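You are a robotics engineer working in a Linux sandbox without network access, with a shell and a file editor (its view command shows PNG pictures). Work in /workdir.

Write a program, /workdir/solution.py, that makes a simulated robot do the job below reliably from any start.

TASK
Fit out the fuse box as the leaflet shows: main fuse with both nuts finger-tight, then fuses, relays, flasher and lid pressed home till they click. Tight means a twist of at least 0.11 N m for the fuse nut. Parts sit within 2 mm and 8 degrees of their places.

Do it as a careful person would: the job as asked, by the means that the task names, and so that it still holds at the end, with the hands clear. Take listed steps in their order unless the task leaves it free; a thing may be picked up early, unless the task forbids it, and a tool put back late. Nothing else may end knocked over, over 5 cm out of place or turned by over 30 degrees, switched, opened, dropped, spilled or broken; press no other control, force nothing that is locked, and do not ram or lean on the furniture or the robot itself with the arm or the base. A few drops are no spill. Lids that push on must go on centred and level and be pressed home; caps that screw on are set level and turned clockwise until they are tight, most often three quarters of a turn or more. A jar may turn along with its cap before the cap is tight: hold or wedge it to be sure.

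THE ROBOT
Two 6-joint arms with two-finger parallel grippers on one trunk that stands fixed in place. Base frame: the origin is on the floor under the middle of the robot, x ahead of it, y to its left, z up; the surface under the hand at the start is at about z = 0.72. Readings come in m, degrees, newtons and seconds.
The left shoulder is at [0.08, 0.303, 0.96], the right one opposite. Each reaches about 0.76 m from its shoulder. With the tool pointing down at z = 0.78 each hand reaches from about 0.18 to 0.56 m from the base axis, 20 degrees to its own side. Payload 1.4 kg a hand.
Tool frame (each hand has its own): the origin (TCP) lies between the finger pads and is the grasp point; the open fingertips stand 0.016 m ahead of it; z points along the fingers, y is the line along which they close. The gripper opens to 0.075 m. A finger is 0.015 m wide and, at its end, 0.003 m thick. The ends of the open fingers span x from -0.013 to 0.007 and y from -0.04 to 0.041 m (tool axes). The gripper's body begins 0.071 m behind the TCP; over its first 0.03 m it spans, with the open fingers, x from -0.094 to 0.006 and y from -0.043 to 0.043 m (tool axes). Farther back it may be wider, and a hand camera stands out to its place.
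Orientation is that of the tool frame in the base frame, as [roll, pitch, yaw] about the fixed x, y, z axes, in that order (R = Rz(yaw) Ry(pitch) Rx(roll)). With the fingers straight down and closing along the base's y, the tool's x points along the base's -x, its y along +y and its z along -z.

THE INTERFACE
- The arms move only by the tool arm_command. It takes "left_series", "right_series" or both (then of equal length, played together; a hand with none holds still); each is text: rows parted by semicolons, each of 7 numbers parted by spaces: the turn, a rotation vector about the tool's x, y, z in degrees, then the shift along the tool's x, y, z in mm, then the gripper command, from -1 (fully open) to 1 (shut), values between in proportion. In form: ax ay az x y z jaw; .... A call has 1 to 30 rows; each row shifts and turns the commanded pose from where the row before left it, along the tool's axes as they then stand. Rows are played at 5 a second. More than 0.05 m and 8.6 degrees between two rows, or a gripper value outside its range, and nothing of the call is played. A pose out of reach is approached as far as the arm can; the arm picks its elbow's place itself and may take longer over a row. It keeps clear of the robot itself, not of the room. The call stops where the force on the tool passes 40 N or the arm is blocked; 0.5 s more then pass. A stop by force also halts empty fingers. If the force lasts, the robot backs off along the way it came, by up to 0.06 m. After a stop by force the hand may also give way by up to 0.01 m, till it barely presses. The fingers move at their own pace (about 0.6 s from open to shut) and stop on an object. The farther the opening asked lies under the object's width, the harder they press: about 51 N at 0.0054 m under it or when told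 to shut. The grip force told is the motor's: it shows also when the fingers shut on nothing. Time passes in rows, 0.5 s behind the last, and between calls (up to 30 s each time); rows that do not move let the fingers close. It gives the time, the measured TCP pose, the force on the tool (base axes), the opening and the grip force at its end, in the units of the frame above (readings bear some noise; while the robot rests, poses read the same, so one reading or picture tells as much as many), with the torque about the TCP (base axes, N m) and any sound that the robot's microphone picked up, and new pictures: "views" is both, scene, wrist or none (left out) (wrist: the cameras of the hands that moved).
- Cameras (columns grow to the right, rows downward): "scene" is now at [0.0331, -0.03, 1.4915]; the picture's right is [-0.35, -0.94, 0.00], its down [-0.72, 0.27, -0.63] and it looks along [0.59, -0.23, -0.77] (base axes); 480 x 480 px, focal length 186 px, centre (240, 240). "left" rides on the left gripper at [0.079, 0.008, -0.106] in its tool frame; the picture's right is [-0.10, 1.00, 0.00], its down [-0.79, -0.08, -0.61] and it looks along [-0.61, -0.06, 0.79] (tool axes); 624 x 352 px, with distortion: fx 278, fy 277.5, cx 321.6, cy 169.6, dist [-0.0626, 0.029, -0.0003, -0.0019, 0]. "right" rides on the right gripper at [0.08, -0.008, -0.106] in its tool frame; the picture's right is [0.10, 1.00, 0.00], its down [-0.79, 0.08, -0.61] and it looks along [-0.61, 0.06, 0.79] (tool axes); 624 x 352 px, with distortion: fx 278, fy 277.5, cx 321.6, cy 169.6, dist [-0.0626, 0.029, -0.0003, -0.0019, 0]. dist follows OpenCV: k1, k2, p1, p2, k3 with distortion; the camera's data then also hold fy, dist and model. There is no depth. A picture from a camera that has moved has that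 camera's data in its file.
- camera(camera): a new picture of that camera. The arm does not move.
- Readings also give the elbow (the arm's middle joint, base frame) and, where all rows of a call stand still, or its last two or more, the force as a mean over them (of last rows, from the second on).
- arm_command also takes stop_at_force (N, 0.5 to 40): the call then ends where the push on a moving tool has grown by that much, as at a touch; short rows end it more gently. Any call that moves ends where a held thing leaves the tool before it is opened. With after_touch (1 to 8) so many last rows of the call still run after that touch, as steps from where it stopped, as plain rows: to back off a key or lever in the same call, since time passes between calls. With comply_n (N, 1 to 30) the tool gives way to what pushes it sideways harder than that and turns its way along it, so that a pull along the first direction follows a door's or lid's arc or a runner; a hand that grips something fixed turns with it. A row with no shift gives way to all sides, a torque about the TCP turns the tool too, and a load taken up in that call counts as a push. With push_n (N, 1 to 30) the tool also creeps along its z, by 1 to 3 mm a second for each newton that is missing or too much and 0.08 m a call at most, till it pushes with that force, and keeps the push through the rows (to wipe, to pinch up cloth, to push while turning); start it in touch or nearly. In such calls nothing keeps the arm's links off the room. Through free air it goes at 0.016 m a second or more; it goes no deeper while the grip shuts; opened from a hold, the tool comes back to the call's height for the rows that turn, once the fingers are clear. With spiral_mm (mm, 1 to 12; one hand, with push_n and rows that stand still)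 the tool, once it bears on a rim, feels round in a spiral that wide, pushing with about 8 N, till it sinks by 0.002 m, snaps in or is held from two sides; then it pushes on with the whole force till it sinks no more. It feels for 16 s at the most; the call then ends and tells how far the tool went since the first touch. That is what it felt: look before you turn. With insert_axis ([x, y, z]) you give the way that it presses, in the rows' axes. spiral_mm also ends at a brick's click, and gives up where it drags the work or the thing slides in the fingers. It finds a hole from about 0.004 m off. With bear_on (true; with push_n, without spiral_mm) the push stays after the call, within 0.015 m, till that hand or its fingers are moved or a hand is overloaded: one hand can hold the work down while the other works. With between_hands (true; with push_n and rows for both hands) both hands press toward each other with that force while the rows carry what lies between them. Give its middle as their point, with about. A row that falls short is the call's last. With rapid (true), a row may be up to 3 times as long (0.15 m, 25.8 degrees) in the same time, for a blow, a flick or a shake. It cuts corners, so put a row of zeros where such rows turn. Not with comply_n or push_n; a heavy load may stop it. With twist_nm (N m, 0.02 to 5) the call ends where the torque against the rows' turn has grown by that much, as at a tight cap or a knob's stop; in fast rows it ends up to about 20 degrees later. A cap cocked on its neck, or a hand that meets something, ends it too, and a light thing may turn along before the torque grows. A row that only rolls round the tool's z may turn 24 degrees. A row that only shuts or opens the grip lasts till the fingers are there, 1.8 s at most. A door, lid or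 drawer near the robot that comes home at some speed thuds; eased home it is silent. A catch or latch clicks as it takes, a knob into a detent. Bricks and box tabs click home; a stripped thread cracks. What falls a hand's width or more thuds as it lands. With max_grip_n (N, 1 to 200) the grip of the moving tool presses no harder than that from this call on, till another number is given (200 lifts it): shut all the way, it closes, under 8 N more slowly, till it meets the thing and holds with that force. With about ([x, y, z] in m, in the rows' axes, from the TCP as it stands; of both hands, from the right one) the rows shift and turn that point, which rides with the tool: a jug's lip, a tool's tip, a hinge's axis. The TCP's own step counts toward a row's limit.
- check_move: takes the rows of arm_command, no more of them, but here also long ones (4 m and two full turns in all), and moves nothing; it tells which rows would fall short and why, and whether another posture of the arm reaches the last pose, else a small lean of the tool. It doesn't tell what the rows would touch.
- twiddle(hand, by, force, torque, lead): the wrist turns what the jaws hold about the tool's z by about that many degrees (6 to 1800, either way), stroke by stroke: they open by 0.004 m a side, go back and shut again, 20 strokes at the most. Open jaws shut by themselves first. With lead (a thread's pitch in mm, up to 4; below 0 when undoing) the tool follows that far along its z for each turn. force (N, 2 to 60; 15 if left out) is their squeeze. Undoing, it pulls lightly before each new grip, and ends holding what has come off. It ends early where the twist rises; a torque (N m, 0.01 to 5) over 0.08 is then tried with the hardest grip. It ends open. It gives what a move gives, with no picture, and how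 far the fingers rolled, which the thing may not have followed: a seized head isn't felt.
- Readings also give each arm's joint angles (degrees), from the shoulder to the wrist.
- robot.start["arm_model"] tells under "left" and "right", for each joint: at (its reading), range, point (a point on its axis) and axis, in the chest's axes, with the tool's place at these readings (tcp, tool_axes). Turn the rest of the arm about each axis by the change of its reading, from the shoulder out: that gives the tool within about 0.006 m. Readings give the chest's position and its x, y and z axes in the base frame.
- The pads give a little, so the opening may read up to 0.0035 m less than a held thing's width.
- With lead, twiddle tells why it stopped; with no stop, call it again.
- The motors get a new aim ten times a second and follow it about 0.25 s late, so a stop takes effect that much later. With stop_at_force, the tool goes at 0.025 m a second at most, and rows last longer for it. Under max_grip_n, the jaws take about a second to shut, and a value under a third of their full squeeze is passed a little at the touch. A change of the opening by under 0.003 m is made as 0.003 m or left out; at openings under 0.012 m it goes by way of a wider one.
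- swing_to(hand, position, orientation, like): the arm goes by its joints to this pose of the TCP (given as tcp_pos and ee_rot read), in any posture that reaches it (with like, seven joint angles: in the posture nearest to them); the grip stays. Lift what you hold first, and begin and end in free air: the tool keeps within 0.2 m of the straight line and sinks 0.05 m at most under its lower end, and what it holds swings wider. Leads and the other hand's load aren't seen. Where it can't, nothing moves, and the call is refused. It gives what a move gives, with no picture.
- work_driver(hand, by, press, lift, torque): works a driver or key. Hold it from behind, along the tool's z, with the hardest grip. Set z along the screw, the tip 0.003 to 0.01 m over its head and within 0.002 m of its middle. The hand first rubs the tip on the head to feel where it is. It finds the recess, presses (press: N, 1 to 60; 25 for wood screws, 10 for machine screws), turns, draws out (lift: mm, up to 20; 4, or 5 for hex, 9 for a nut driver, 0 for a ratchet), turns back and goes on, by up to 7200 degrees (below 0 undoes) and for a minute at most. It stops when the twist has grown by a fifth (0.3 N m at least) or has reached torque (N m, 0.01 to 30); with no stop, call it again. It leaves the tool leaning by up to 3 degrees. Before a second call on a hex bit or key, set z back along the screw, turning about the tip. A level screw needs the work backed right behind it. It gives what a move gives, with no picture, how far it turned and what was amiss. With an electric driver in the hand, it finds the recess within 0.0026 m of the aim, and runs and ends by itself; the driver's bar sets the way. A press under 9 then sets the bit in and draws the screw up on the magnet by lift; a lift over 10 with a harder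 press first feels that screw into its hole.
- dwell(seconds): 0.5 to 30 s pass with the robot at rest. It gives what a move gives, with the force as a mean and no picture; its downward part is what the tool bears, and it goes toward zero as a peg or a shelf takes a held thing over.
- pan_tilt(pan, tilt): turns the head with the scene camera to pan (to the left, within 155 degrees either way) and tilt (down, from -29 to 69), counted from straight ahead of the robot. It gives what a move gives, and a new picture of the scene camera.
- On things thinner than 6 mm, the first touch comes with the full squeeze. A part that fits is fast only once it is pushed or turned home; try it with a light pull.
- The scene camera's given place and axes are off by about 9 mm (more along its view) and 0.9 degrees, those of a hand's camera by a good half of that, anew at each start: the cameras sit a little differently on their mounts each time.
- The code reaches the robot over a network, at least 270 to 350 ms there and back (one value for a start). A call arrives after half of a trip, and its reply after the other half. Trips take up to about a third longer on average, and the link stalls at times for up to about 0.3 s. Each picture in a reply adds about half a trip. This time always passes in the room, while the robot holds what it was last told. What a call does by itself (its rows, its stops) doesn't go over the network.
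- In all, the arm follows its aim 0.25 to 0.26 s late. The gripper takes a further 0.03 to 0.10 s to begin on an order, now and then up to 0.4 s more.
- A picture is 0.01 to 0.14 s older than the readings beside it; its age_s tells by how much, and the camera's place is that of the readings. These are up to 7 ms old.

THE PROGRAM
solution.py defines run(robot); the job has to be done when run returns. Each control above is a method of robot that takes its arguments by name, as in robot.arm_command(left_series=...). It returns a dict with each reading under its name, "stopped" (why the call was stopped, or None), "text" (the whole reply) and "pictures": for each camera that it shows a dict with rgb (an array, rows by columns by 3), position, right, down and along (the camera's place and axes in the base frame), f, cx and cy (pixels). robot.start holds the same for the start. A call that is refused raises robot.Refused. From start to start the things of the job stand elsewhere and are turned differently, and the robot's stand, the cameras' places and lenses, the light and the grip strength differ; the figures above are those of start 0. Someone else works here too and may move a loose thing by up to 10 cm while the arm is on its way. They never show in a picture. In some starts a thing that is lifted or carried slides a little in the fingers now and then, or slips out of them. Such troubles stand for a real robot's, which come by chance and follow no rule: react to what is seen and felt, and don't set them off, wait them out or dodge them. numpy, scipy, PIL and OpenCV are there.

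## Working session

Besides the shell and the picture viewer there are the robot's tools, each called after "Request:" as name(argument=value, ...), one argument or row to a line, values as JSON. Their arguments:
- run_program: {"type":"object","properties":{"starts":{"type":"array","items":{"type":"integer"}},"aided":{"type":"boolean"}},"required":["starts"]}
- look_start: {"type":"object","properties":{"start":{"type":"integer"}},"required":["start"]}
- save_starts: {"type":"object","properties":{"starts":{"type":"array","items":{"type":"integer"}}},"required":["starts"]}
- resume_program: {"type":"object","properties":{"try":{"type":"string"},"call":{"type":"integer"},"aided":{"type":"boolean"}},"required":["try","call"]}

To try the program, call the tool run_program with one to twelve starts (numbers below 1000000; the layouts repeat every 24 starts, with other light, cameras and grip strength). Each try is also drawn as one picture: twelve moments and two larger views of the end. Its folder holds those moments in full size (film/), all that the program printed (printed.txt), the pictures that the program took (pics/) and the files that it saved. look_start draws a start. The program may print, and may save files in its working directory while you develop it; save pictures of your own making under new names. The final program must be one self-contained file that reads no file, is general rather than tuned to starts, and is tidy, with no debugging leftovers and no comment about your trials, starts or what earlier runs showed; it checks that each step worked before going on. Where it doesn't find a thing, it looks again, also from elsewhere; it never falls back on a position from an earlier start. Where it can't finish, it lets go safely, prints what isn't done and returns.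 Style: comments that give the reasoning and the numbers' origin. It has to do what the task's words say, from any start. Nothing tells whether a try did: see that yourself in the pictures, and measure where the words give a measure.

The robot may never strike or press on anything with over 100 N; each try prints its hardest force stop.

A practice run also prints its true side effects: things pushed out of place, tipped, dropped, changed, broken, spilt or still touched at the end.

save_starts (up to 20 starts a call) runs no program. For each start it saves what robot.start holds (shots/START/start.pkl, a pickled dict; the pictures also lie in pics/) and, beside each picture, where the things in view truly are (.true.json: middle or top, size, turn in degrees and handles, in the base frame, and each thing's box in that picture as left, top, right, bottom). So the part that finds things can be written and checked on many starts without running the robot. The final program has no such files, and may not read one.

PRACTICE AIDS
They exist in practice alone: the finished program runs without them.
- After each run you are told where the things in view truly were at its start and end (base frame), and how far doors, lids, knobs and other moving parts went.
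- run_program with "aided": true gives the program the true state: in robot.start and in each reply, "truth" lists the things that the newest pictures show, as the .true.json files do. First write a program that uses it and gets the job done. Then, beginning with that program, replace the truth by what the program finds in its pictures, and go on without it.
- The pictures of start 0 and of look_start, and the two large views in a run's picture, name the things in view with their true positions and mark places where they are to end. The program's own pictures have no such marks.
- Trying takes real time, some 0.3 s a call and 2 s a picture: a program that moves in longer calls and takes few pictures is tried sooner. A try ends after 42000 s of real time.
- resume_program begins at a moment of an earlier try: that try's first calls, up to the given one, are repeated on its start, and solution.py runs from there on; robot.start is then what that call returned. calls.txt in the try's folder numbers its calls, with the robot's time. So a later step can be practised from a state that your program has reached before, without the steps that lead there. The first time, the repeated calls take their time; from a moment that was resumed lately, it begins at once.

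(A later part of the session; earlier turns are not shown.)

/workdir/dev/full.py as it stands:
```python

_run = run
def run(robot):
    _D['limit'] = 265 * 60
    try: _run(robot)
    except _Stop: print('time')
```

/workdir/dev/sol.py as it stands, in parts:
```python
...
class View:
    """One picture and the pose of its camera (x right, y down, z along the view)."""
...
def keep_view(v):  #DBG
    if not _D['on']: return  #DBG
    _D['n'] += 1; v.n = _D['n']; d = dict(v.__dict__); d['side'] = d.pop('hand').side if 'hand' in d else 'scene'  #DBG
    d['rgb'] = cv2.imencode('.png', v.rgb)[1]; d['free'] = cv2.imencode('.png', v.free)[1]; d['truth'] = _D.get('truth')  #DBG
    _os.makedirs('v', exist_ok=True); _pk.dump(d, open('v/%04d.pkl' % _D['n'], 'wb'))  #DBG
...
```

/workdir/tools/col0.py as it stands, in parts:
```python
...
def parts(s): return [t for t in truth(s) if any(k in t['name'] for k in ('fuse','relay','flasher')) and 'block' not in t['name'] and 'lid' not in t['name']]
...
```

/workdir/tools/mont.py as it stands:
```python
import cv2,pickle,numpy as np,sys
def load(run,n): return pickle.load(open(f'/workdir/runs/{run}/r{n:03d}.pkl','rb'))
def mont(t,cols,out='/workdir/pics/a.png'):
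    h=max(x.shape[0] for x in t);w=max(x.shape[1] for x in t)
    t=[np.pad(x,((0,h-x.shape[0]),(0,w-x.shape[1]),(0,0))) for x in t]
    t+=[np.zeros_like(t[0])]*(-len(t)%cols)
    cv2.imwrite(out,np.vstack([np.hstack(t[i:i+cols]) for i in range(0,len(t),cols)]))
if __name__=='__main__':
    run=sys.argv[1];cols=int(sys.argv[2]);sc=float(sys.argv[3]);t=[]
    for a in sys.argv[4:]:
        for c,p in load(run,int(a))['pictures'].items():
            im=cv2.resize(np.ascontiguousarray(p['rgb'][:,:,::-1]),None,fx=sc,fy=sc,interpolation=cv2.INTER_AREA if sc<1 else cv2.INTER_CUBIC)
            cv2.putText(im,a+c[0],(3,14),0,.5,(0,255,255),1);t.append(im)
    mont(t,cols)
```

```bash
cd /workdir; cat src/s4v_vision.py | grep -v '#DBG$'
```

```text
# ---------------------------------------------------------------- finding things in pictures
# Colours are told as logarithms against the bench's own colour, which cancels the light and the
# camera's cast: red over green, green over blue, brightness.

PALETTE = {"red": [(0.94, -0.02, -0.4), (0.6, -0.07, -0.1)], "pink": [(0.37, -0.32, 0.25)],
           "blue": [(-0.67, -0.62, -0.15), (-0.46, -0.63, -0.25), (-0.33, -0.45, 0.1)], "green": [(-0.77, 0.35, -0.25), (-0.5, 0.18, 0.0)],
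           "yellow": [(0.08, 0.99, 0.0), (0.04, 0.62, 0.1), (0.08, 0.4, 0.65)], "warm": [(0.12, 0.2, 0.1), (0.3, 0.25, -0.1), (0.1, 0.35, -0.2)],
           "neutral": [(-0.02, -0.08, -1.3), (-0.07, -0.17, -0.8), (-0.07, -0.17, -0.3), (-0.07, -0.16, 0.2)],
           "bench": [(0.0, 0.0, 0.1), (0.0, 0.0, -0.45)], "flange": [(-0.31, -0.27, -0.6)]}
BRIGHTNESS_WEIGHT = 0.12        # shadows change brightness eight times as much as they change hue
PRINTED = ("relay", "flasher", "cartridge")        # parts whose pose is read from their print
LETTERING = 0.06                # a cartridge's lettering darkens the middle of its head by more than this


def classify(view, bench, flanges):
    """For each colour, a map from 1 (surely not) to 255 (surely so); 128 where nothing is seen.
    The masks tell where the bench and the box's flanges should be.  The light changes from place to place."""
    logs = np.log(cv2.GaussianBlur(view.rgb, (0, 0), 0.6).astype(np.float32) + 8)
    known = bench if bench.sum() > 500 else view.free > 0
    logs -= np.median(logs[known][::7], 0)
    blue = logs[..., 2] - logs[..., 0]        # the clear lid tints what lies behind it
    blue -= np.percentile(blue[known][::7], 30)
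    plain = (bench & (np.ptp(logs, axis=2) < 0.2))[::8, ::8, None].astype(np.float32)
    light = cv2.GaussianBlur(logs[::8, ::8] * plain, (0, 0), 6) / (cv2.GaussianBlur(plain, (0, 0), 6)[..., None] + 0.05)
    logs -= cv2.resize(light, logs.shape[1::-1])
    planes = logs[..., 0] - logs[..., 1], logs[..., 1] - logs[..., 2], logs.mean(2)
    distances = np.sqrt([np.min([(planes[0] - a) ** 2 + (planes[1] - b) ** 2 + (BRIGHTNESS_WEIGHT * (planes[2] - c)) ** 2
                                 for a, b, c in samples], 0) for samples in PALETTE.values()])
    distances[-1] += ~flanges
    best, second = np.partition(distances, 1, axis=0)[:2]
    maps = {"dark": -5 * (planes[2] + 0.27), "shade": planes[2] / 2, "haze": 20 * (blue - 0.07)}
    for name, own in zip(list(PALETTE)[:-2], distances):
        rival = np.where(own == best, second, best)
        maps[name] = 2.5 * (rival - own) / (rival + own)
    maps["wood"] = np.minimum(maps["warm"], 20 * (planes[0] - 0.08))
    maps["black"] = np.minimum(maps["dark"], maps["neutral"])
    burnt = (view.rgb.astype(np.float32) - 244) / 6        # where a picture is burnt out, pink turns white and yellow pale
    pale = np.min([12 * (planes[0] + 0.08), -25 * (planes[1] + 0.07), 15 * (planes[2] - 0.1)], 0)
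    maps["pink"] = np.max([maps["pink"], burnt[..., ::2].min(2), pale], 0)
    cream = np.minimum(25 * (planes[1] - planes[0] - 0.06), 15 * planes[2])        # yellow or tan in the lamp's glare
    reddish = 25 * (planes[0] + 0.075 - 0.35 * planes[1])
    either = np.minimum(0, 10 * (planes[2] - 0.24))        # in full glare they are white
    maps["yellow"] = np.max([maps["yellow"], either, np.minimum(cream, 0.5 - reddish), np.minimum(burnt[..., 1], 20 * (planes[1] - 0.04))], 0)
    maps["warm"] = np.max([maps["warm"], either, np.minimum(cream, 0.5 + reddish)], 0)
    view.colours = {name: (128.5 + np.clip(values, -1, 1) * view.free * 127).astype(np.uint8) for name, values in maps.items()}


def evidence(views, points, colour):
    """For a grid of points, how surely they have a colour (-1 to 1); near and steep views count most."""
    total, weights = 0.0, 1.0
    for view in views:
        rays = (points - view.centre).astype(np.float32)
        uv = view.pixels(rays @ view.T[:3, :3].astype(np.float32))
        weight = view.sample(uv, view.free) * (rays @ view.T[:3, 2] > 0) * rays[..., 2] ** 2 / (rays ** 2).sum(-1) ** 2.5
        total, weights = total + weight * view.colour(uv, colour), weights + weight
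    return (total / weights).astype(np.float32)


def coverage(shape, T, views):
    """For each of the shape's colours and the poses T: its area in the pictures, and how much of that
    has the colour and has not."""
    sums = np.zeros((3, len(shape.skin), len(T)))
    ends = np.array([shape.solids[0].corners.min(0), shape.solids[0].corners.max(0)], np.float32)
    for view in views:
        M = (inv(view.T) @ T).astype(np.float32)
        towards = -np.einsum("nij,ni->nj", M[:, :3, :3], M[:, :3, 3])
        towards /= np.linalg.norm(towards, axis=1, keepdims=True)
        for k, (colour, (points, normals)) in enumerate(shape.skin.items()):
            area = (towards @ normals.T).clip(0)
            some = area.any(0)
            points, normals, area = points[some], normals[some], area[:, some]
            if k > 0:        # pins may lie behind the body
                reach = (ends[:, None, None] - points) / (towards[:, None] + 1e-9)
                area *= reach.min(0).max(-1).clip(0) > reach.max(0).min(-1)
            if len(points):
                match = area * view.colour(view.pixels(points @ M[:, :3, :3].transpose(0, 2, 1) + M[:, None, :3, 3]), colour)
                if k == 0 and shape.shiny:        # metal is grey where it mirrors the ceiling, but not where it mirrors the bench
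                    up, n = T[:, 2, :3].astype(np.float32), normals / np.linalg.norm(normals, axis=1, keepdims=True)
                    rising = 2 * (towards @ n.T) * (up @ n.T) > (towards * up).sum(1, keepdims=True)
                    area, match = area * rising, np.where(rising, match, -0.5 * match.clip(0))
                sums[:, k] += area.sum(1), match.clip(0).sum(1), -match.clip(None, 0).sum(1)
    return sums


def agreement(shape, T, views):
    _, right, wrong = coverage(shape, T, views)
    return (right - wrong).sum(0)


def overlap(shape, T, views):
    """How well a pose accounts for a patch of colour, from 0 to 1: the colour fills it and ends at it,
    and the pins are where they should be.  What is unseen counts half against it."""
    size = 1 + min(0.5, 10 * MM / np.ptp(np.vstack([points for points, _ in shape.skin.values()]), axis=0).max())
    sums = coverage(shape, np.array([T, T @ np.diag([size, size, size, 1])]), views) + 1e-9
    doubt = np.array([20, 6, 14]) * MM ** 2        # pins that hardly show tell little
    body, pins = [2 * part[1] / part.sum() for part in (sums[:, :max(1, len(shape.skin) - 1), 0].sum(1), sums[:, -1, 0] + doubt)]
    own, wider = sums[1].sum(0)
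    beyond = np.clip((wider * size ** 2 - own) / (own * (size ** 2 - 1)), 0, 1)
    weight = 0.6 if shape.solids[0].colour == "neutral" else 0.2        # much else is grey
    return body * (1 - weight * max(0, 1 - pins / 0.4)) * (1 - beyond)


def evolve(score, T, spread, rounds=5, count=100, mend=lambda T: T):
    """Random search for the pose that scores best, from the poses T, along the base's axes."""
    random, T = np.random.default_rng(0), mend(T)
    values = score(T)
    for k in range(rounds):
        best = np.argsort(-values)[:6]
        d = random.normal(size=(count, 6)) * spread * 0.62 ** k
        parents = T[best[np.arange(count) % len(best)]]
        children = mend(poses(parents[:, :3, 3] + d[:, :3], Rotation.from_rotvec(d[:, 3:]).as_matrix() @ parents[:, :3, :3]))
        T, values = np.concatenate([T[best], children]), np.r_[values[best], score(children)]
    return T[values.argmax()]


def visible_edges(shape, T, view, covers):
    """The shape's edge points that the view shows, their directions, and weights: an outline is
    seen more surely than a crease."""
    points, directions, one, two = shape.edges
    eye = apply(inv(T), view.centre)
    front = [((eye - points) * n).sum(1) > 0 for n in (one, two)]
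    weights = np.where(front[0] != front[1], 1.0, 0.4 * (front[0] & ((one * two).sum(1) < 0.7)))
    keep = np.flatnonzero(weights)
    for solid, S in [(solid, T) for solid in shape.solids] + list(covers):
        keep = keep[~solid.hides(apply(inv(S) @ T, points[keep]), apply(inv(S), view.centre))]
    if len(keep):
        keep = keep[view.sample(view.project(apply(T, points[keep]))[None], view.free)[0] > 0]
    return points[keep], directions[keep], weights[keep]


def edge_profiles(view, T, points, directions, offsets):
    """The pictures' contrast across the edges, at the given offsets in pixels."""
    uv = view.project(apply(T, points))
    along = view.project(apply(T, points + 0.1 * MM * directions)) - uv
    along /= np.linalg.norm(along, axis=1, keepdims=True) + 1e-12
    across = along[:, ::-1] * (1, -1)
    line = uv[:, None] + across[:, None] * offsets[:, None]
    step = sum(np.sqrt(view.sample(line + (k * along + 0.6 * side * across)[:, None]) + 4) * side for k in (-1, 0, 1) for side in (-1, 1))
    return uv, across, np.linalg.norm(step, axis=2) / 3


def fit_edges(shape, T, views, spread, axes=np.eye(3), covers=(), reach=3.0):
    """Draws a pose onto the edges in the pictures.  `spread` tells how far it may be off, along and
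    about `axes`.  Returns the pose and the mean contrast along the edges."""
    F = pose(T[:3, 3], axes)
    offsets = np.arange(-2.5 * reach, 2.5 * reach + 0.1, 0.5)

    def place(x):
        return F @ pose(x[:3] * spread[:3], rot(x[3:] * spread[3:])) @ inv(F) @ T

    x, contrast = np.zeros(6), 0.0
    for widths in (reach * np.array([1, 1, 0.7, 0.7]), np.array([1.4, 1.4, 1.0, 1.0, 1.0])):
        here, rows = place(x), []
        for view in views:
            points, directions, weights = visible_edges(shape, here, view, covers)
            if len(points):
                uv, across, profiles = edge_profiles(view, here, points, directions, offsets)
                J = [((view.project(apply(place(x + 0.01 * e), points)) - uv) * across).sum(1) * 100 for e in np.eye(6)]
                rows.append(np.c_[np.transpose(J), weights, profiles])
        if not rows:
            return T, 0.0
        J, weights, profiles = np.hsplit(np.vstack(rows), [6, 7])
        start, weights = x.copy(), weights[:, 0]
        for width in np.repeat(widths, 2):
            gap = offsets - (J @ (x - start))[:, None]
            pull = profiles ** 3 * np.exp(-0.5 * (gap / width) ** 2)
            strength = np.cbrt(pull.max(1))
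            w = weights * np.minimum(strength / (np.median(strength) + 1e-9), 1) ** 2 / width ** 2
            error = (pull * gap).sum(1) / (pull.sum(1) + 1e-12)
            x += np.linalg.solve(J.T * w @ J + np.eye(6), J.T @ (w * error) - x)
        contrast = np.average(np.minimum(strength, 1.5), weights=weights)
    return place(x), contrast


def match_edges(shape, T, views, covers, shifts):
    """For each of the shifts of the pose T, the mean contrast along the shape's edges.  The views share
    one camera pose, and only what is an edge in all of them counts."""
    points, directions, weights = visible_edges(shape, T, views[0], covers)
    if not len(points):
        return np.zeros(len(shifts))
    offsets = np.arange(-16, 16.1, 0.25)
    uv, across, profiles = zip(*[edge_profiles(view, T, points, directions, offsets) for view in views])
    moved = ((views[0].project(apply(T, points) + shifts[:, None]) - uv[0]) * across[0]).sum(-1)
    contrast = np.log(1 + np.min(profiles, 0) / 0.3)        # so that print counts little more than a faint crease
    shares = weights[:, None] * across[0] ** 4        # the upright edges together count as much as the level ones
    return contrast[np.arange(len(points)), np.searchsorted(offsets[:-1] + 0.125, moved)] @ (shares / (shares.sum(0) + 1)).sum(1)


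def crispness(shape, T, views):
    return np.mean([match_edges(shape, T, [view], (), np.zeros((1, 3))) for view in views])


def grain(view, blur):
    """The strength and the doubled angle of the edges around each pixel.  Noise and print cancel out in it."""
    down, right = np.gradient(cv2.GaussianBlur(np.sqrt(view.rgb.astype(np.float32) + 4), (0, 0), 1.0), axis=(0, 1))
    square = ((down - 1j * right) ** 2).sum(2)
    square *= cv2.erode(view.free, np.ones((5, 5))) / (np.abs(square) + 0.01)        # a faint edge counts nearly in full
    return cv2.GaussianBlur(np.dstack([square.real, square.imag]), (0, 0), blur)


def alignment(shape, T, views, grains):
    """For each body of a clear thing and the poses T, how well its edges run with the pictures' grain, up to 1."""
    ends = np.array([edge[:2] for solid in shape.solids for edge in solid.edges], np.float32)
    points = np.linspace(ends[:, 0], ends[:, 1], 9, axis=1).reshape(-1, 3)
    total, length = 0.0, 1.0
    for view, field in zip(views, grains):
        M = (inv(view.T) @ T).astype(np.float32)
        uv = view.pixels(points @ M[:, :3, :3].transpose(0, 2, 1) + M[:, None, :3, 3]).reshape(len(T), len(ends), -1, 2)
        middles, steps = [(uv[:, :, 1:] + sign * uv[:, :, :-1]).reshape(len(T), -1, 2) / 2 for sign in (1, -1)]
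        step, seen = steps @ (1, 1j), view.sample(middles, view.free)
        weights = np.repeat(np.linalg.norm(ends[:, 1] - ends[:, 0], axis=1) / MM, 8)
        total = total + weights * (view.sample(middles, field) @ (1, -1j) * step / (step.conj() + 1e-9)).real
        length = length + weights * (0.3 + 0.7 * seen)
    return np.divide(*[values.reshape(len(T), len(shape.solids), -1).sum(2).T for values in (total, length)])


def slide(T, start, view, spread, axes=np.eye(3)):
    """One picture hardly tells distance: moves T along its line of sight to where it best agrees with
    the pose `start`, which may be off by `spread` along `axes`."""
    ray = T[:3, 3] - view.centre
    along, off = ray @ axes / spread, (T - start)[:3, 3] @ axes / spread
    return pose(-ray * (off @ along) / (along @ along)) @ T


def head_print(kind, T, views, covers):
    """The logarithm of the brightness on and around a part's head, in cells of 0.5 mm; None if no view
    shows that face well."""
    steps = np.arange(-40, 41) * 0.5 * MM
    face = apply(T, grid(steps, steps, kind.half[2]))
    spots = apply(T, grid(*np.outer(kind.half[:2], (-0.6, 0, 0.6)), kind.half[2])).reshape(-1, 3)
    best, sharpest = None, 2.0        # some 2 mm a pixel
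    for view in views:
        ray = view.centre - face[40, 40]
        slant = unit(ray) @ T[:3, 2]
        if (slant > max(0.3, sharpest * np.linalg.norm(ray)) and ray @ view.T[:3, 2] < 0
                and view.sample(view.project(spots)[None], view.free).min() > 0.9
                and not any(body.hides(apply(inv(S), spots), apply(inv(S), view.centre)).any() for body, S in covers)):
            best, sharpest = view, slant / np.linalg.norm(ray)
    return None if best is None else np.log(cv2.GaussianBlur(best.sample(best.project(face)).max(-1), (0, 0), 1.0) + 8)


def lettering(face):
    """How much darker a band across the middle of a face is than the bands 3.5 mm to either side."""
    bands = [cv2.blur(image, (15, 3))[:, 38:43] for image in (face, face.T.copy())]
    return max((np.minimum(band[29:38], band[43:52]) - band[36:45]).max() for band in bands)


def read_print(kind, T, views, covers=(), ends=None):
    """Turns a pose to suit the print: a relay's white bar marks its front, the line on the flasher
    runs across its pins, and only its lettering tells a cartridge's head from its foot.  The list
    `ends` keeps how much of it either end has shown, since glare can make it faint."""
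    head = head_print(kind, T, views, covers) if kind.name in PRINTED else None
    if kind.name == "cartridge":
        flipped, ends = T @ turn(x=np.pi), ends or [LETTERING] * 2
        here, there = (last if face is None else lettering(face) for last, face in zip(ends, (head, head_print(kind, flipped, views, covers))))
        ends[:] = max(here, there), min(here, there)
        return flipped if there > here else T
    if head is None:
        return T
    x, y, _ = np.moveaxis(grid(*[np.arange(-35, 36) * 0.5] * 2), -1, 0)
    ink = cv2.morphologyEx(head, cv2.MORPH_TOPHAT if kind.name == "relay" else cv2.MORPH_BLACKHAT, np.ones((15, 15)))

    def match(mask):
        return cv2.matchTemplate(ink, (mask / np.abs(mask).sum()).astype(np.float32), cv2.TM_CCORR).max()

    if kind.name == "relay":
        bar = (np.abs(y) < 8) * (1.0 * (np.abs(x + 11) < 1.7) - (np.abs(x + 5.5) < 1.7))
        return T @ turn(z=np.pi / 2 * np.argmax([match(np.rot90(bar, k)) for k in range(4)]))
    angles = np.arange(-90, 90, 1.5) * DEG
    lines = [np.exp(-(x * np.cos(a) + y * np.sin(a)) ** 2 / 1.5) * (x * x + y * y < 81) for a in angles]
    return T @ turn(z=angles[np.argmax([match(line) for line in lines])])
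```

```bash
cd /workdir; cat src/s5_room.py | grep -v '#DBG$'; sed -n 195,325p src/s9_fit.py | grep -v '#DBG$'
```

```text
# ---------------------------------------------------------------- moving about the bench

PLATE = brick((-100, -520, 820), (150, 520, 905), None)      # the part of the robot that carries the arms
# The controller keeps the hands away from it.  By check_move, these bounds have over 20 mm to spare for fingers that reach under it.
GUARDS = [brick((-100, -520, 795), (x, 520, z), None) for x, z in ((178, 852), (138, 930))]
UNDER_PLATE = 0.19        # fingers that are nearer than this have no room to rise


def bounds(body, T):
    """A body at the pose T as an obstacle: the pose of its middle and its half size."""
    low, high = body.corners.min(0), body.corners.max(0)
    return T @ pose((low + high) / 2), (high - low) / 2


def clearances(T, points, radii, solids):
    """For each of the poses T, the least room between the points that ride on it and the solids."""
    room = np.full(len(T), 0.05, np.float32)
    world = points @ T[:, :3, :3].transpose(0, 2, 1).astype(np.float32) + T[:, None, :3, 3].astype(np.float32)
    low, high = world.min((0, 1), initial=9) - 0.1, world.max((0, 1), initial=-9) + 0.1
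    for S, half in solids:
        extent = np.abs(S[:3, :3]) @ half
        if (S[:3, 3] + extent < low).any() or (S[:3, 3] - extent > high).any():
            continue
        outside = np.abs((world - S[:3, 3].astype(np.float32)) @ S[:3, :3].astype(np.float32)) - half.astype(np.float32)
        inside = np.minimum(np.maximum(np.maximum(outside[..., 0], outside[..., 1]), outside[..., 2]), 0)
        np.maximum(outside, 0, out=outside)
        room = np.minimum(room, (np.sqrt(np.einsum("npd,npd->np", outside, outside)) + inside - radii).min(1))
    return room


def lowest(T, points, radii):
    """The least height of the points at the poses T.  5 mm of each radius are only for things that could slip between them."""
    return (T[..., 2, :3] @ points.T + T[..., 2, 3:] - (radii - 5 * MM).clip(0)).min(-1)


class Room:
    """What is known of the bench, and the moves that keep clear of it."""

    def __init__(self, robot):
        self.robot = robot
        self.hands = [Hand(robot, "left"), Hand(robot, "right")]
        self.bench = 0.72           # as the task gives it, until the pictures tell it better
        self.box = self.block = self.leaflet = None
        self.parts = parts_list()

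    def nearest_first(self, point):
        return sorted(self.hands, key=lambda hand: np.linalg.norm(hand.shoulder - point))

    def other(self, hand):
        return self.hands[hand is self.hands[0]]

    def bodies(self, without=()):
        """The known things, each as a convex body and its pose."""
        if self.leaflet is None:        # until the bench is known, keep high and in front
            bodies = [(brick((235, -400, -30), (500, 600, 300), None), self.box), (brick((-600, -900, -30), (600, 900, 35), None), self.box)]
        else:                           # another leaflet stands left of ours
            bodies = [(body, self.box) for body in [CASE, LEDGE, FLANGES, NEIGHBOUR] + BOLTS + POSTS]
            bodies += [(BLOCK, self.block), (LEAFLET, self.leaflet), (LEAFLET, self.leaflet @ shift(0.0, 0.74))]
        bodies += [(body, self.box) for body in WALLS]
        lid, held = self.parts[-1], [hand.load for hand in self.hands]
        if lid.T is None and lid.source is not None:        # it may have fallen onto the relays
            bodies.append((brick((-170, -220, 0), (170, 220, 100), None), self.box))
        bodies += [(body, part.T) for part in self.parts if part.T is not None and part not in [*without, *held] for body in part.kind.shape.solids]
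        under = max([0.0] + [UNDER_PLATE - 0.01 - part.T[0, 3] for part in without if part.T is not None])
        return bodies + [(body, shift(-min(under, 22 * MM))) for body in GUARDS]

    def solids(self, without=()):
        return [bounds(body, T) for body, T in self.bodies(without)]

    def room(self, hand, T, opening=None, without=(), floor=True):
        """Clearance of the gripper, and of what it holds, at each of the poses T."""
        points, radii = gripper_points(round(hand.opening if opening is None else opening, 3))
        if hand.load is not None and hand.load not in without:
            skin = apply(hand.grip, hand.load.kind.shape.edges[0, ::3]).astype(np.float32)
            points, radii = np.vstack([points, skin]), np.r_[radii, np.zeros(len(skin), np.float32)]
        T = np.reshape(T, (-1, 4, 4))
        room = clearances(T, points, radii, self.solids(without))
        return np.minimum(room, lowest(T, points, radii) - self.bench) if floor else room

    def first_clear(self, hand, T, cost, needed, elbow=BENT, **options):
        """The postures for the poses T that are in reach and clear of things, cheapest first."""
        q = hand.postures(T, elbow)
        fine = np.flatnonzero(~np.isnan(q[:, 0]))
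        fine = fine[np.argsort(cost(q)[fine])]
        for first in range(0, len(fine), 16):
            some = fine[first:first + 16]
            yield from q[some[self.room(hand, T[some], **options) > needed]]

    def raised(self, hand, T, up, needed):
        """A posture that has the tool `up` above the pose T, as a list; an empty one if there is none.
        A stretched arm can rise only by drawing in, one under the plate only by reaching out."""
        above = poses(T[:3, 3] + up * (UP + np.outer((0, -0.4, -1, 1), unit((T[:3, 3] - hand.shoulder) * (1, 1, 0)))), T[:3, :3])
        q = hand.postures(above, STRETCHED, DEG)
        fine = ~np.isnan(q[:, 0])
        return [q[fine][np.minimum(self.room(hand, above[fine]), max(needed, 0)).argmax()]] if up > 0 and fine.any() else []

    def route(self, hand, goal):
        """A joint path to the posture `goal`.  At speed the arm strays by 10 mm and the lid's rim by more, so away
        from its ends the path keeps ample room.  It rises over what is in the way; failing that, it swerves
        toward the middle, away from the walls."""
        ends, options = hand.tool([hand.q, goal]), []
        needed, ample = min(20 * MM, self.room(hand, ends).min()) - 2 * MM, (35 if hand.load is self.parts[-1] else 18) * MM
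        for swerve in np.array([0, -12, -25]) * DEG * np.sign(hand.shoulder[1]):
            for rise in (0.0, 0.03, 0.06, 0.1, 0.15):
                first, last = (self.raised(hand, T, ends[:, 2, 3].min() + rise - T[2, 3], needed) for T in ends)
                path = np.array([q for a, b in itertools.pairwise([hand.q, *first, *last, goal]) for q in hand.arc(b, a)])
                path[:, 0] += swerve * hand.signs[0] * np.sin(np.linspace(0, np.pi, len(path) + 1)[1:])
                passed = hand.tool([*path, *(np.vstack([hand.q, path[:-1]]) + path) / 2])
                room, away = self.room(hand, passed), np.linalg.norm((passed[:, None] - ends)[..., :2, 3], axis=2).min(1)
                if room.min() >= min(needed, 4 * MM):
                    options.append(((room - np.minimum(needed + 0.4 * away, ample)).min(), list(path)))
                    if options[-1][0] > 0:
                        break
            if options:
                return max(options, key=lambda option: option[0])[1]
        raise Trouble("no clear way for the %s arm" % hand.side)

    def travel(self, hand, goal, alone=True):
        if alone:
            self.park(self.other(hand))
        path = [hand.q.copy()] + self.route(hand, goal)
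        try:
            hand.follow(path[1:])
            if np.linalg.norm((hand.tool() - hand.tool(goal))[:3, 3]) > 0.03 and np.linalg.norm(hand.force) > 10:
                raise Trouble("the %s arm is blocked" % hand.side)
        except Trouble:        # something is in the way: back off from it
            reached = int(np.linalg.norm(path - hand.q, axis=1).argmin())
            hand.follow(path[reached::-1][:4], learn=False)
            raise
        hand.rebase()

    def park(self, hand):
        """Out to the side, where the hand is in the way of neither the other one nor the head."""
        side = np.sign(hand.shoulder[1])
        goal = hand.solve(pose((0.25, side * 0.36, self.bench + 0.23), attitudes(-side * 15 * DEG)))
        if np.abs(goal - hand.q).max() > 4 * DEG:
            hand.follow(hand.arc(goal) if self.box is None else self.route(hand, goal))

    def view_poses(self, hand, target, distance, lean, roll, side=0.0, off=20 * DEG):
        """Tool poses that show `target` from `distance`, `off` away from the fingers' direction."""
        R = attitudes(heading(target - hand.shoulder), lean, roll, side)
        sight = R @ [-np.sin(off), 0, np.cos(off)]
        return poses(target - sight * distance[:, None] - R @ hand.eye[:3, 3], R), sight

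    def view_posture(self, hand, target, near, needed=25 * MM, way=-UP):
        """A posture that shows `target` from about the distance `near`, looking along `way`; or None."""
        distance, lean, roll, side = combinations(near * np.array([1, 1.15, 1.3, 1.5, 1.8]), np.arange(-30, 56, 5) * DEG,
                                                  np.arange(-90, 91, 30) * DEG, np.array([-15, 0, 15]) * DEG)
        T, sight = self.view_poses(hand, target, distance, lean, roll, side)
        way = unit(way - (max(0, 0.21 - target[0]) / 0.06, 0, 0))        # so that the plate does not hide it
        cost = np.log(distance / np.clip(sight @ way, 0.05, 1) ** 2) + 0.05 * np.abs(roll) + 0.2 * np.abs(side)
        return next(self.first_clear(hand, T, lambda q: cost + 0.1 * np.abs(q[:, 5] - hand.q[5]), needed), None)

    def look(self, hand):
        hand.play([hand.command], views="wrist")       # the arm creeps on for a moment after a move
        return hand.view(hand.reply["pictures"][hand.side])

    def picture(self, hand, posture):
        """A view from a posture.  If the arm stops short, the view is as good for being known."""
        with contextlib.suppress(Trouble):
            self.travel(hand, posture)
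        return self.look(hand)

    def pictures(self, targets):
        """Views of points, each given with the way to look at it and the distance.  One hand does its share first."""
        views = []
        for hand in sorted(self.hands, key=lambda hand: abs(hand.tool()[1, 3])):
            own = [target for target in targets if self.nearest_first(target[0])[0] is hand]
            while own:
                point, way, near = own.pop(int(np.argmin([np.linalg.norm(target[0] - hand.tool()[:3, 3]) for target in own])))
                posture = self.view_posture(hand, point, near, way=way)
                if posture is not None:
                    views.append(self.picture(hand, posture))
        return views

    # -- finding the box, and calibrating the arms on it

    def scene(self, pan=0.0, tilt=55.0):
        view = View(self.robot.pan_tilt(pan=pan, tilt=tilt)["pictures"]["scene"])
        return view

    def sight(self, hand, view):
        """Measures the box's marks in a picture, for the calibration."""
        seen = sight_box(view, self.box, loose=True) if len(hand.sightings) > 3 else None
        if seen is None:
            seen = sight_box(view, search_marks(view, self.box), loose=True)
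        if seen is not None:
            view.rgb = view.free = None
            hand.sightings.append(view)
        return seen

    def find_box(self):
        for pan in (0.0, -20.0, 20.0):
            for box in box_candidates(self.scene(pan), self.bench):
                self.box = box
                hand = self.nearest_first(box[:3, 3])[0]
                posture = self.view_posture(hand, box[:3, 3], 0.28, 48 * MM)
                seen = None if posture is None else self.sight(hand, self.picture(hand, posture))
                if seen is not None:
                    self.box = calibrate([hand], box, self.bench)
                    return
                self.park(hand)
        raise Trouble("the fuse box was not found")

    def study_box(self, hand, bends, count):
        """Looks at the box from postures that differ as much as they can with the elbow within `bends`."""
        if not hand.sightings:
            self.sight(hand, self.picture(hand, self.view_posture(hand, self.box[:3, 3], 0.28, 48 * MM)))
            self.box = calibrate([hand], self.box, self.bench)
        ranges = np.array([(-45, 45), (5, 80), bends, (-30, 82), (35, 145), (-110, 110)]) * DEG
        ranges[0] += hand.zeros[0] + hand.signs[0] * heading(self.box[:3, 3] - hand.shoulder)
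        q = np.random.default_rng(0).uniform(*ranges.T, (20000, 6)).clip(*(hand.limits + np.array([6, -6]) * DEG).T)
        cameras = hand.tool(q) @ hand.eye
        rays = self.box[:3, 3] - cameras[:, :3, 3]
        (x, y, z), far = np.einsum("ni,nij->jn", rays, cameras[:, :3, :3]), np.linalg.norm(rays, axis=1)
        off = np.hypot(x / 0.55, (y + 0.1 * z) / 0.27) / z.clip(1e-3)        # from the part of the picture above the fingers
        cost = np.max([off, np.abs(far - 0.25) / 0.1, (1 + rays[:, 2] / far) / 0.38], 0)
        q = q[np.argsort(cost)[:min(25 * count, (cost < 1.6).sum())]]
        q, chosen = q[self.room(hand, hand.tool(q)) > 45 * MM], [view.q for view in hand.sightings]
        for _ in range(min(count, len(q))):
            chosen.append(q[np.linalg.norm((q[:, None] - chosen) * (2, 1, 1, 1, 1, 0.5), axis=2).min(1).argmax()])
        chosen = chosen[len(hand.sightings):]
        while chosen:
            posture = chosen.pop(int(np.argmin([np.linalg.norm(q - hand.q) for q in chosen])))
            if self.sight(hand, self.picture(hand, posture)) is not None and len(hand.sightings) in (2, 4, 7):
                calibrate([hand], self.box, self.bench)
        self.box = calibrate(self.hands, self.box, self.bench)
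            part.turned = turned + (len(path) - 1) * 5 * DEG
        return path, False, 0

    def screw(self, part):
        """Runs a nut down its stud, stroke by stroke, until it withstands the fingers."""
        hand, held, slips = self.fitting_grips(part)[0][1], 0, []
        hand.box = self.box
        hand.set_opening(NUT_OPENING)
        for _ in range(STROKES):
            before = part.turned
            height = max(0.0, THREAD - PITCH * before / (2 * np.pi))
            part.T, low = self.box @ shift(z=height) @ part.seat, height < 1 * MM
            path, turned = self.stroke(hand, part, height, slips)
            if held >= 2 or path is None or before > 11 * 2 * np.pi or len(slips) > SLIPS or not part.fitted:
                break
            self.travel(hand, hand.solve(shift(z=NUT_LIFT) @ path[0]))
            path, slipped, sure = self.turn_nut(hand, part, path, turned, 2 if low else 12)
            part.fitted = height < 5 * MM or abs(hand.opening - BARE_STUD) > 0.7 * MM
            held = sure * low + held * (part.turned < before + 45 * DEG or before > 7 * 2 * np.pi)
            hand.set_opening(NUT_OPENING)
            if slipped:        # both fingers may be on one side of the stud
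                slips.append(path[0])
                self.withdraw(hand, 0.025)
            else:
                hand.follow([hand.solve(shift(z=NUT_LIFT) @ T) for T in [path[-1], *path[:0:-3], path[0]]])
        hand.play([hand.command], max_grip_n=200)
        self.withdraw(hand, 0.02)
        if held < 2:
            raise Trouble("the %s does not tighten" % part.name)

    def recover(self):
        """After a mishap: hands clear, and what they hold back on the bench."""
        for hand in self.hands:
            hand.play([hand.q.copy()], max_grip_n=200)
            if hand.load is not None:
                hand.load.T = hand.tool() @ hand.grip
            if not hand.holding():
                if hand.load is not None:
                    hand.load.T[2, 3], hand.load = self.bench, None
                hand.set_opening(hand.opening + RELEASE * (hand.jaw == 1))
        for hand in sorted(self.hands, key=lambda hand: hand.load is not None):
            if self.room(hand, hand.tool())[0] < 0.015:
                self.withdraw(hand)
            elif np.linalg.norm((hand.tool() - self.other(hand).tool())[:3, 3]) < 0.06:
                self.back_away(hand)
        for hand in self.hands:
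            if hand.load is not None:
                self.put_down(hand, self.fitting_grips(hand.load))

    def persist(self, step, part, tries):
        """Takes a step with a part; after a mishap it looks for the part and tries anew."""
        for attempt in range(tries):
            try:
                if attempt or any(hand.load for hand in self.hands):
                    self.recover()
                if not part.fitted and (attempt or part.T is None):
                    self.search_again(part)
                return step(part)
            except (*MISHAPS, self.robot.Refused) as trouble:
                say(trouble)
                if isinstance(trouble, Lost):
                    break
        self.clear_hands()

    def clear_hands(self):
        for _ in range(3):
            try:
                self.recover()
                for hand in sorted(self.hands, key=lambda hand: -abs(hand.tool()[1, 3])):
                    self.park(hand)
                return
            except (*MISHAPS, self.robot.Refused) as trouble:
                say(trouble)

    def gather(self, part):
        """Moves a part nearer now if the ones that are fitted before it would stand in the way."""
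        for limit in (AWKWARD, AWKWARD, np.inf):
            later = copy.copy(self)
            later.parts = [copy.copy(other) for other in self.parts[:self.parts.index(part)]] + self.parts[self.parts.index(part):]
            for other in later.parts[:self.parts.index(part)]:
                other.T = self.box @ other.seat
            if apply(inv(self.box), part.T[:3, 3])[0] < 0 or any(option[0] < AWKWARD for option in later.fetches(part)):
                return
            self.improve(part, self.fitting_grips(part), limit)

    def fit(self, part):
        if not part.fitted:
            self.place(self.bring(part))
        if part.kind.name == "nut":
            self.screw(part)
        part.done = True

    def prepare(self):
        for hand in self.hands:
            self.park(hand)
        self.find_box()
        for hand in self.nearest_first(self.box[:3, 3]):
            self.study_box(hand, (38, 135), 10)
            self.study_box(hand, (23, 30), 4)        # some errors show only when the arm is stretched
        self.block = self.box @ BLOCK_PLACE
        self.search(self.parts)

    def fit_all(self):
        """Follows the leaflet.  Nuts go only onto the main fuse, and the lid only onto a finished box."""
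        main, lid = self.parts[0], self.parts[-1]
        for part in self.parts[1:-1]:
            if part.T is not None and not part.fitted:
                self.persist(self.gather, part, 2)
        for part in 2 * self.parts:
            before = self.parts[:-1] if part is lid else [main] * (part.kind.name == "nut")
            if not part.done and all(other.done for other in before):
                self.persist(self.fit, part, 5)


def run(robot):
    fitter = Fitter(robot)
    try:
        fitter.prepare()
        fitter.fit_all()
    except (*MISHAPS, robot.Refused) as trouble:
        say(trouble)
    if fitter.box is not None:
        fitter.clear_hands()
    missing = [part.name for part in fitter.parts if not part.done]
    print("Not done: " + ", ".join(missing) if missing else "The fuse box is fitted out.")
```

```bash
cd /workdir; grep -n -A3 'def righting_grips' src/s3k_kinds.py; grep -n -A7 'def stand_up' src/s8_work.py; grep -n -A4 'def scene' src/s5_room.py; ls src runs | tail -40; sed -n 1,194p src/s9_fit.py | grep -v '#DBG$'
```

```text
102:    def righting_grips(self, up):
103-        """Grips that leave one end free to stand it on.  They lean as far as the gripper's body allows."""
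104-        return [Grip(self, up, sign * np.cross(Z, up), -30 * DEG, self.deepest(up), 1 * MM) for sign in (-1, 1)]
105-
223:    def stand_up(self, hand, fitting):
224-        """Sets a nut that has been lifted from its side down on its free end; it tips the last 15 degrees by itself."""
225-        part = hand.load
226-        hand.grip[:3, :3] = rot(-15 * DEG * Y) @ hand.grip[:3, :3] @ rot(np.pi * X * (hand.grip[0, 2] > 0))
227-        part.T = pose(part.T[:3, 3])
228-        self.put_down(hand, fitting)
229-        self.search_again(part)
230-
181:    def scene(self, pan=0.0, tilt=55.0):
182-        view = View(self.robot.pan_tilt(pan=pan, tilt=tilt)["pictures"]["scene"])
183-        keep_view(view)  #DBG
184-        return view
185-
067_start106
067_start107
069_start100
069_start101
069_start102
069_start103
069_start104
069_start105
069_start106
070_start108
070_start109
070_start110
070_start111
070_start112
070_start113
070_start114
070_start115
070_start116
070_start117
071_start108
071_start109
071_start110
071_start111
071_start113
071_start114

src:
dbg.py
s1_geom.py
s1h_shape.py
s2_arm.py
s3_box.py
s3k_kinds.py
s4_cal.py
s4v_vision.py
s5_room.py
s6_find.py
s7_plan.py
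s8_work.py
s9_fit.py


# ---------------------------------------------------------------- fitting

PROBES = 12
FORCES = (5.0, 12.0, 20.0, 27.0, 32.0)        # push fits go home at 5 to 25 N; the arm stops at 40
LID_TILT = 4 * DEG     # one corner can be right down while the others are still clear of the box
NUT_GRIP = 40.0        # N; a nut's flats are 7.2 mm long, so its corners prise the fingers open at 0.29 N m
NUT_FLATS = 12.1 * MM  # the opening that is read on its flats, 13 mm apart, under that grip
BARE_STUD = 7.3 * MM   # and the one on an M8 stud that has lost its nut
MISHAPS = (Trouble, ValueError, IndexError, TypeError)        # the last three: a search that came up empty
STROKES = 60           # six turns in the shortest strokes, and some to spare
SLIPS = 12             # strokes in which the fingers may come off the nut


def say(trouble):
    print("Trouble: %s." % trouble)


def next_probe(missed):
    """The likeliest place of a slot, given the places where the part did not go in.  The aim is good
    to about 1.3 mm, and a slot takes a part from about 1 mm off."""
    cells = grid(*[np.arange(-5, 5.1, 0.25) * MM] * 2)
    belief = (1 + ((cells / MM / (3.0, 2.0, 1.0)) ** 2).sum(-1)) ** -3        # the fingers centre it along y
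    for place in missed:
        belief *= 1 - 0.9 * np.exp(-(((cells - place)[..., :2] / MM) ** 4).sum(-1))
    return cells.reshape(-1, 3)[cv2.blur(belief, (7, 7)).argmax()]


class Fitter(Handler):
    def offset(self, hand, seat):
        """How far the held part's foot is from its place, by the box's marks."""
        view, foot = self.look(hand), hand.load.kind.foot
        hand.check_load()
        P = inv(self.box_in(view)) @ view.tool @ hand.grip
        return apply(P, foot) - apply(seat, foot)

    def set_down(self, hand, seat, aim, margin):
        """Steers the held part by the box's marks to `margin` above the box, `aim` off its seat, and
        lowers it until it touches.  Returns where it has got to."""
        kind = hand.load.kind
        foot = apply(hand.grip, kind.foot)
        way, above = hand.lever(foot)[1], pose(aim + kind.entry * UP) @ seat @ inv(hand.grip)
        hand.go(shift(z=margin + 2 * MM) @ hand.box @ above, learn=False)
        hand.rebase()
        more = hand.settle(lambda view: pose(way / way[2] * margin) @ self.box_in(view) @ above, foot, margin / 5, weight=0.35)
        hand.dip(1.3 * margin + more, 2.0)
        landed = self.offset(hand, seat)
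        if landed[2] < kind.entry + 1.5 * MM:
            return landed
        hand.dip(landed[2] - kind.entry, 3.0)        # it may not have touched yet
        return self.offset(hand, seat)

    def gauge(self, hand, height):
        """The held part stands on the box, and so should be at its height of entry.  One camera cannot tell
        how far along its line of sight the part is, so that is where most of the error lies.  Returns the correction."""
        ray, up = unit(hand.grip[:3, 3] - hand.eye[:3, 3]), hand.tool()[2, :3]
        ray = ray * (ray @ up) + 0.12 * up        # the other errors are about a third as large
        ray *= np.clip(hand.load.kind.entry - height, -5 * MM, 5 * MM) / (ray @ up)
        hand.grip[:3, 3] += ray
        return (inv(hand.box) @ hand.tool())[:3, :3] @ ray

    def push_in(self, hand, seat, landed):
        """Presses the held part down for as long as it gives way.  Returns whether it went home, and its height."""
        kind, (x, _, height) = hand.load.kind, landed
        loose, rest = kind.name in ("main", "nut"), THREAD * (kind.name == "nut")
        for force in (3.0, 3.0, 5.0, 5.0, 8.0) if loose else FORCES:
            tipping = abs(x - landed[0]) > max(3 * MM, kind.entry - height)        # it turns in the fingers
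            if force > (3 if loose else 12) and height > kind.entry - 1.2 * MM or tipping:        # it has not found its slot
                break
            hand.press(shift(z=-np.clip(height - rest, 0, 3 * MM)) @ hand.tool(), apply(hand.grip, kind.foot), -force * UP)
            hand.ease()
            x, _, height = self.offset(hand, seat)
            if height < rest + 1.5 * MM if loose else hand.clicked():
                return True, height
        return loose and height < rest + 0.35 * (kind.entry - rest), height

    def insert(self, hand, seat):
        """Feels for the held part's slot and presses it home, or sets it on its studs."""
        part, kind = hand.load, hand.load.kind
        if not kind.flat:        # a handover leaves some 2 mm of doubt: set it down beside its slot first
            self.gauge(hand, self.set_down(hand, seat, -3.7 * MM * Y, 4.5 * MM)[2])
        missed, drift = [], np.zeros(3)
        for probe in range(1, PROBES + 1):
            aim = next_probe(missed) - drift
            landed = self.set_down(hand, seat, aim, 2 * MM)
            home, height = self.push_in(hand, seat, landed)
            if kind.name == "nut" and height < THREAD / 2:
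                raise Trouble("the %s went past its stud" % part.name)
            if home:
                return hand.set_opening(hand.opening + RELEASE)
            if height < 0.3 * kind.entry:
                raise Trouble("the %s did not click" % part.name)
            drift += ((landed - aim) * (1, 1, 0) - drift) / (probe + 1)
            correction = self.gauge(hand, height)
            missed = [place + correction for place in missed + [landed]]
            if probe % 4 == 0:
                before = hand.grip[:3, 3].copy()
                self.hover(hand, seat)
                missed *= bool(np.linalg.norm(hand.grip[:3, 3] - before) < 1.5 * MM)
        raise Trouble("the %s did not go in" % part.name)

    def hook(self, hand, seat, corner):
        """Lowers one corner of the tilted lid beside the box's raised top, draws it against that, and lays
        the lid level.  Returns where it has got to."""
        pivot, inward = np.r_[BOX_HALF, 0] * corner, unit(self.box[:3, :3] @ -corner)
        tilted = pose(pivot, rot(unit(np.cross(UP, corner)) * LID_TILT)) @ pose(-pivot) @ seat @ inv(hand.grip)
        above, rim = pose((4 * corner + 9 * UP) * MM) @ tilted, apply(inv(tilted), pivot)
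        hand.go(shift(z=0.012) @ hand.tool(), learn=False)
        hand.go(hand.box @ above)
        hand.rebase()
        hand.settle(lambda view: self.box_in(view) @ above, rim, 1 * MM, weight=0.5)
        hand.press(shift(z=-9 * MM) @ hand.tool(), rim, -1.0 * UP)
        hand.press(hand.box @ tilted, rim, 4.0 * inward - 1.0 * UP, onward=True)
        hand.press(hand.box @ seat @ inv(hand.grip), apply(hand.grip, hand.load.kind.foot), 5.0 * inward - 5.0 * UP, onward=True)
        hand.ease()
        return self.offset(hand, seat)

    def cover(self, hand, seat):
        """The lid fits round the box's top more closely than the arm can aim, so the top has to guide it."""
        self.gauge(hand, self.set_down(hand, seat, 3 * MM * Y, 4.5 * MM)[2])
        for corner in np.array([(-1, 1, 0), (1, -1, 0), (-1, -1, 0), (1, 1, 0)] * 2):
            home, height = self.push_in(hand, seat, self.hook(hand, seat, corner))
            if home or height < 0.5 * hand.load.kind.entry:
                width, T = hand.opening, hand.tool()
                hand.set_opening(width + 2 * RELEASE)
                for force in FORCES:        # the grip may have held it askew: the fingertips press beside the handle
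                    if not hand.clicked():
                        hand.press(shift(z=-4 * MM) @ T, (0, 0, TIP), -force * UP)
                        hand.ease()
                if hand.clicked():
                    return
                hand.go(shift(z=2 * MM) @ T, learn=False)
                hand.settle(T, within=1 * MM)
                if not self.shut(hand, hand.load.kind, width + 1 * MM):
                    break
        raise Trouble("the lid did not click")

    def hover(self, hand, seat):
        T = shift(z=hand.load.kind.hover) @ self.box @ seat @ inv(hand.grip)
        if np.linalg.norm((T - hand.tool())[:2, 3]) < 0.01:
            hand.go(T, learn=False)
        self.in_hand(hand, T)

    def place(self, hand):
        """Takes the held part to its seat and fits it."""
        part, kind = hand.load, hand.load.kind
        seat = self.seating(hand, part, inv(hand.grip), hand.opening)[1]
        if seat is None:
            raise Trouble("the %s is badly held" % part.name)
        self.hover(hand, seat)
        hand.box, hand.heard = self.box, ""
        (self.cover if kind.name == "lid" else self.insert)(hand, seat)
        hand.load, part.T, part.fitted = None, self.box @ shift(z=THREAD * (kind.name == "nut")) @ seat, True
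        self.withdraw(hand, 0.03)

    def turn_nut(self, hand, part, path, turned, step):
        """Grips the nut at the first pose and turns it to the last, `step` poses at a time.  Returns the poses
        passed, whether the fingers slipped off, and how surely the nut held still: 1 if the wrist lagged, which
        a finger on the main fuse also does, and 2 if the nut's corners prised the fingers apart as well.
        The wrist lags by a degree for 0.17 N m, and by up to 0.9 degrees from its own friction."""
        hand.settle(shift(z=0.6 * NUT_LIFT) @ path[0], within=1.5 * MM)
        hand.settle(lambda view: self.box_in(view) @ inv(self.box) @ path[0], within=0.9 * MM)
        hand.jaw = 1.0
        hand.play([hand.command] * 4, max_grip_n=NUT_GRIP)
        openings, lag, clockwise = [hand.opening], 0.0, np.sign(hand.solve(path[-1])[5] - hand.q[5])
        for k in range(1, len(path), step):
            postures = [hand.solve(T) for T in path[k:k + step]]
            try:
                if hand.opening > NUT_FLATS - 1.6 * MM:
                    hand.follow(postures, learn=False, push=2.0)
                if not -1.6 * MM < hand.opening - NUT_FLATS < 3.4 * MM:
                    raise Trouble("the fingers are off the nut")
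            except Trouble:
                return path[:k], True, int(lag > 1.15 * DEG)
            openings.append(hand.opening)
            lag, on_flats = (postures[-1][5] - hand.q[5]) * clockwise, min(NUT_FLATS, *openings) + 0.6 * MM
            if hand.opening < on_flats:        # under load the pads give by two poses
                part.turned = turned + (k + len(postures) - 1 - 2 * (lag > 1.15 * DEG)) * 5 * DEG
            if lag > (0.7 if hand.opening > min(openings) + 0.6 * MM else 1.6) * DEG:
                return path[:k + step], False, 1 + (max(openings) > on_flats)
        if hand.opening > on_flats:        # it has turned along by its corners
```

```bash
cd /workdir; tools/ed dev/full.py <<'E'
sub('s5', '''        view = View(self.robot.pan_tilt(pan=pan, tilt=tilt)["pictures"]["scene"])
        keep_view(view)  #DBG
        return view
''', '''        view = View(self.robot.pan_tilt(pan=pan, tilt=tilt)["pictures"]["scene"]); keep_view(view); return view  #DBG
        return View(self.robot.pan_tilt(pan=pan, tilt=tilt)["pictures"]["scene"])
''')
sub('s1_', '''import contextlib
import copy
''', '''"""Fits out the fuse box in the leaflet's order: main fuse, nuts, cartridge fuses, relays, flasher, blade fuses, lid.

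The arms are first calibrated on the print of the box, and the hand cameras then find the parts.  Each part is
picked up, passed to the other hand if need be, steered to its seat by that print and pressed home till it
clicks; the nuts are turned till they withstand the fingers.  After a mishap the part is looked for anew.
"""
import contextlib
import copy
''')
E
cat tools/off.py | head -30; ls runs/071_start108/cp runs/071_start110/cp
```

```text
import sys,glob,pickle,re,time;sys.path[:0]=['/workdir/dev','/workdir/tools']
from sol import *
import sol
from mont import mont
def RUN(r): return sorted(glob.glob('/workdir/runs/'+r+('' if 'start' in r else '_*')))[-1]
def state(run,name,k=0): return sol.restore(None,sorted(glob.glob(RUN(run)+'/cp/*%s*.pkl'%name))[k])
def views(r,run,ns):
    V=[]
    for n in ns:
        v=load_view(RUN(run),n)
        if v.side=='scene': continue
        v.hand=r.hands[v.side=='right'];V.append(v)
    return V
def survey_of(run):
    """state after calibration and the first survey's views"""
    if run.startswith('017'):
        import smos
        V,box,H=smos.survey_views(RUN(run))
        class Rb: start=pickle.load(open(RUN(run)+'/start.pkl','rb'))
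        r=Fitter(Rb); r.hands=[H['left'],H['right']]; r.box=box; r.block=box@BLOCK_PLACE
        for v in V: v.free=v.free.copy()
        return r,V
    L=open(RUN(run)+'/log.txt').read().splitlines(); k=[i for i,l in enumerate(L) if 'checkpoint calibrated' in l][0]
    a=int(L[k].split()[1]); b=int([l for l in L[k:] if ' cand ' in l][0].split()[1])
    r=state(run,'calibrated'); r.parts=parts_list(); return r,views(r,run,range(a+1,b+1))[:27]
ALL=['017_start%d'%s for s in (9,16,20,23)]+['031_start%d'%s for s in (4,13,15,22)]+['044_start%d'%s for s in (24,25,26,27,29,31,34,35,36,38,42,43)]
def found(run):
    r,V=survey_of(run); r.leaflet,T=pickle.load(open('/workdir/dev/found%s.pkl'%run.split('start')[-1],'rb'))
    for p,t in zip(r.parts,T): p.T=t
    return r,V
runs/071_start108/cp:
0000011.1_trouble.pkl
0000057.0_again.pkl
0000103.8_trouble.pkl
0000161.1_again.pkl
0000264.1_again.pkl
0000423.2_trouble.pkl
0000479.3_again.pkl
0000504.6_trouble.pkl
0000563.0_again.pkl
0000686.1_trouble.pkl
0000742.5_again.pkl
0000862.0_again.pkl
0000916.4_trouble.pkl
0000972.1_again.pkl
0001022.2_trouble.pkl

runs/071_start110/cp:
0000059.9_trouble.pkl
0000121.5_again.pkl
0000178.2_trouble.pkl
0000237.3_again.pkl
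0000329.3_trouble.pkl
0000764.1_again.pkl
0000916.0_again.pkl
0001048.1_trouble.pklTraceback (most recent call last):
  File "<stdin>", line 8, in <module>
  File "/workdir/tools/sub.py", line 2, in sub
    f=f if '/' in f else __import__('glob').glob('/workdir/src/'+f+'_*')[0]
                         ~~~~~~~~~~~~~~~~~~~~~~~~~~~~~~~~~~~~~~~~~~~~~~~^^^
IndexError: list index out of range
```

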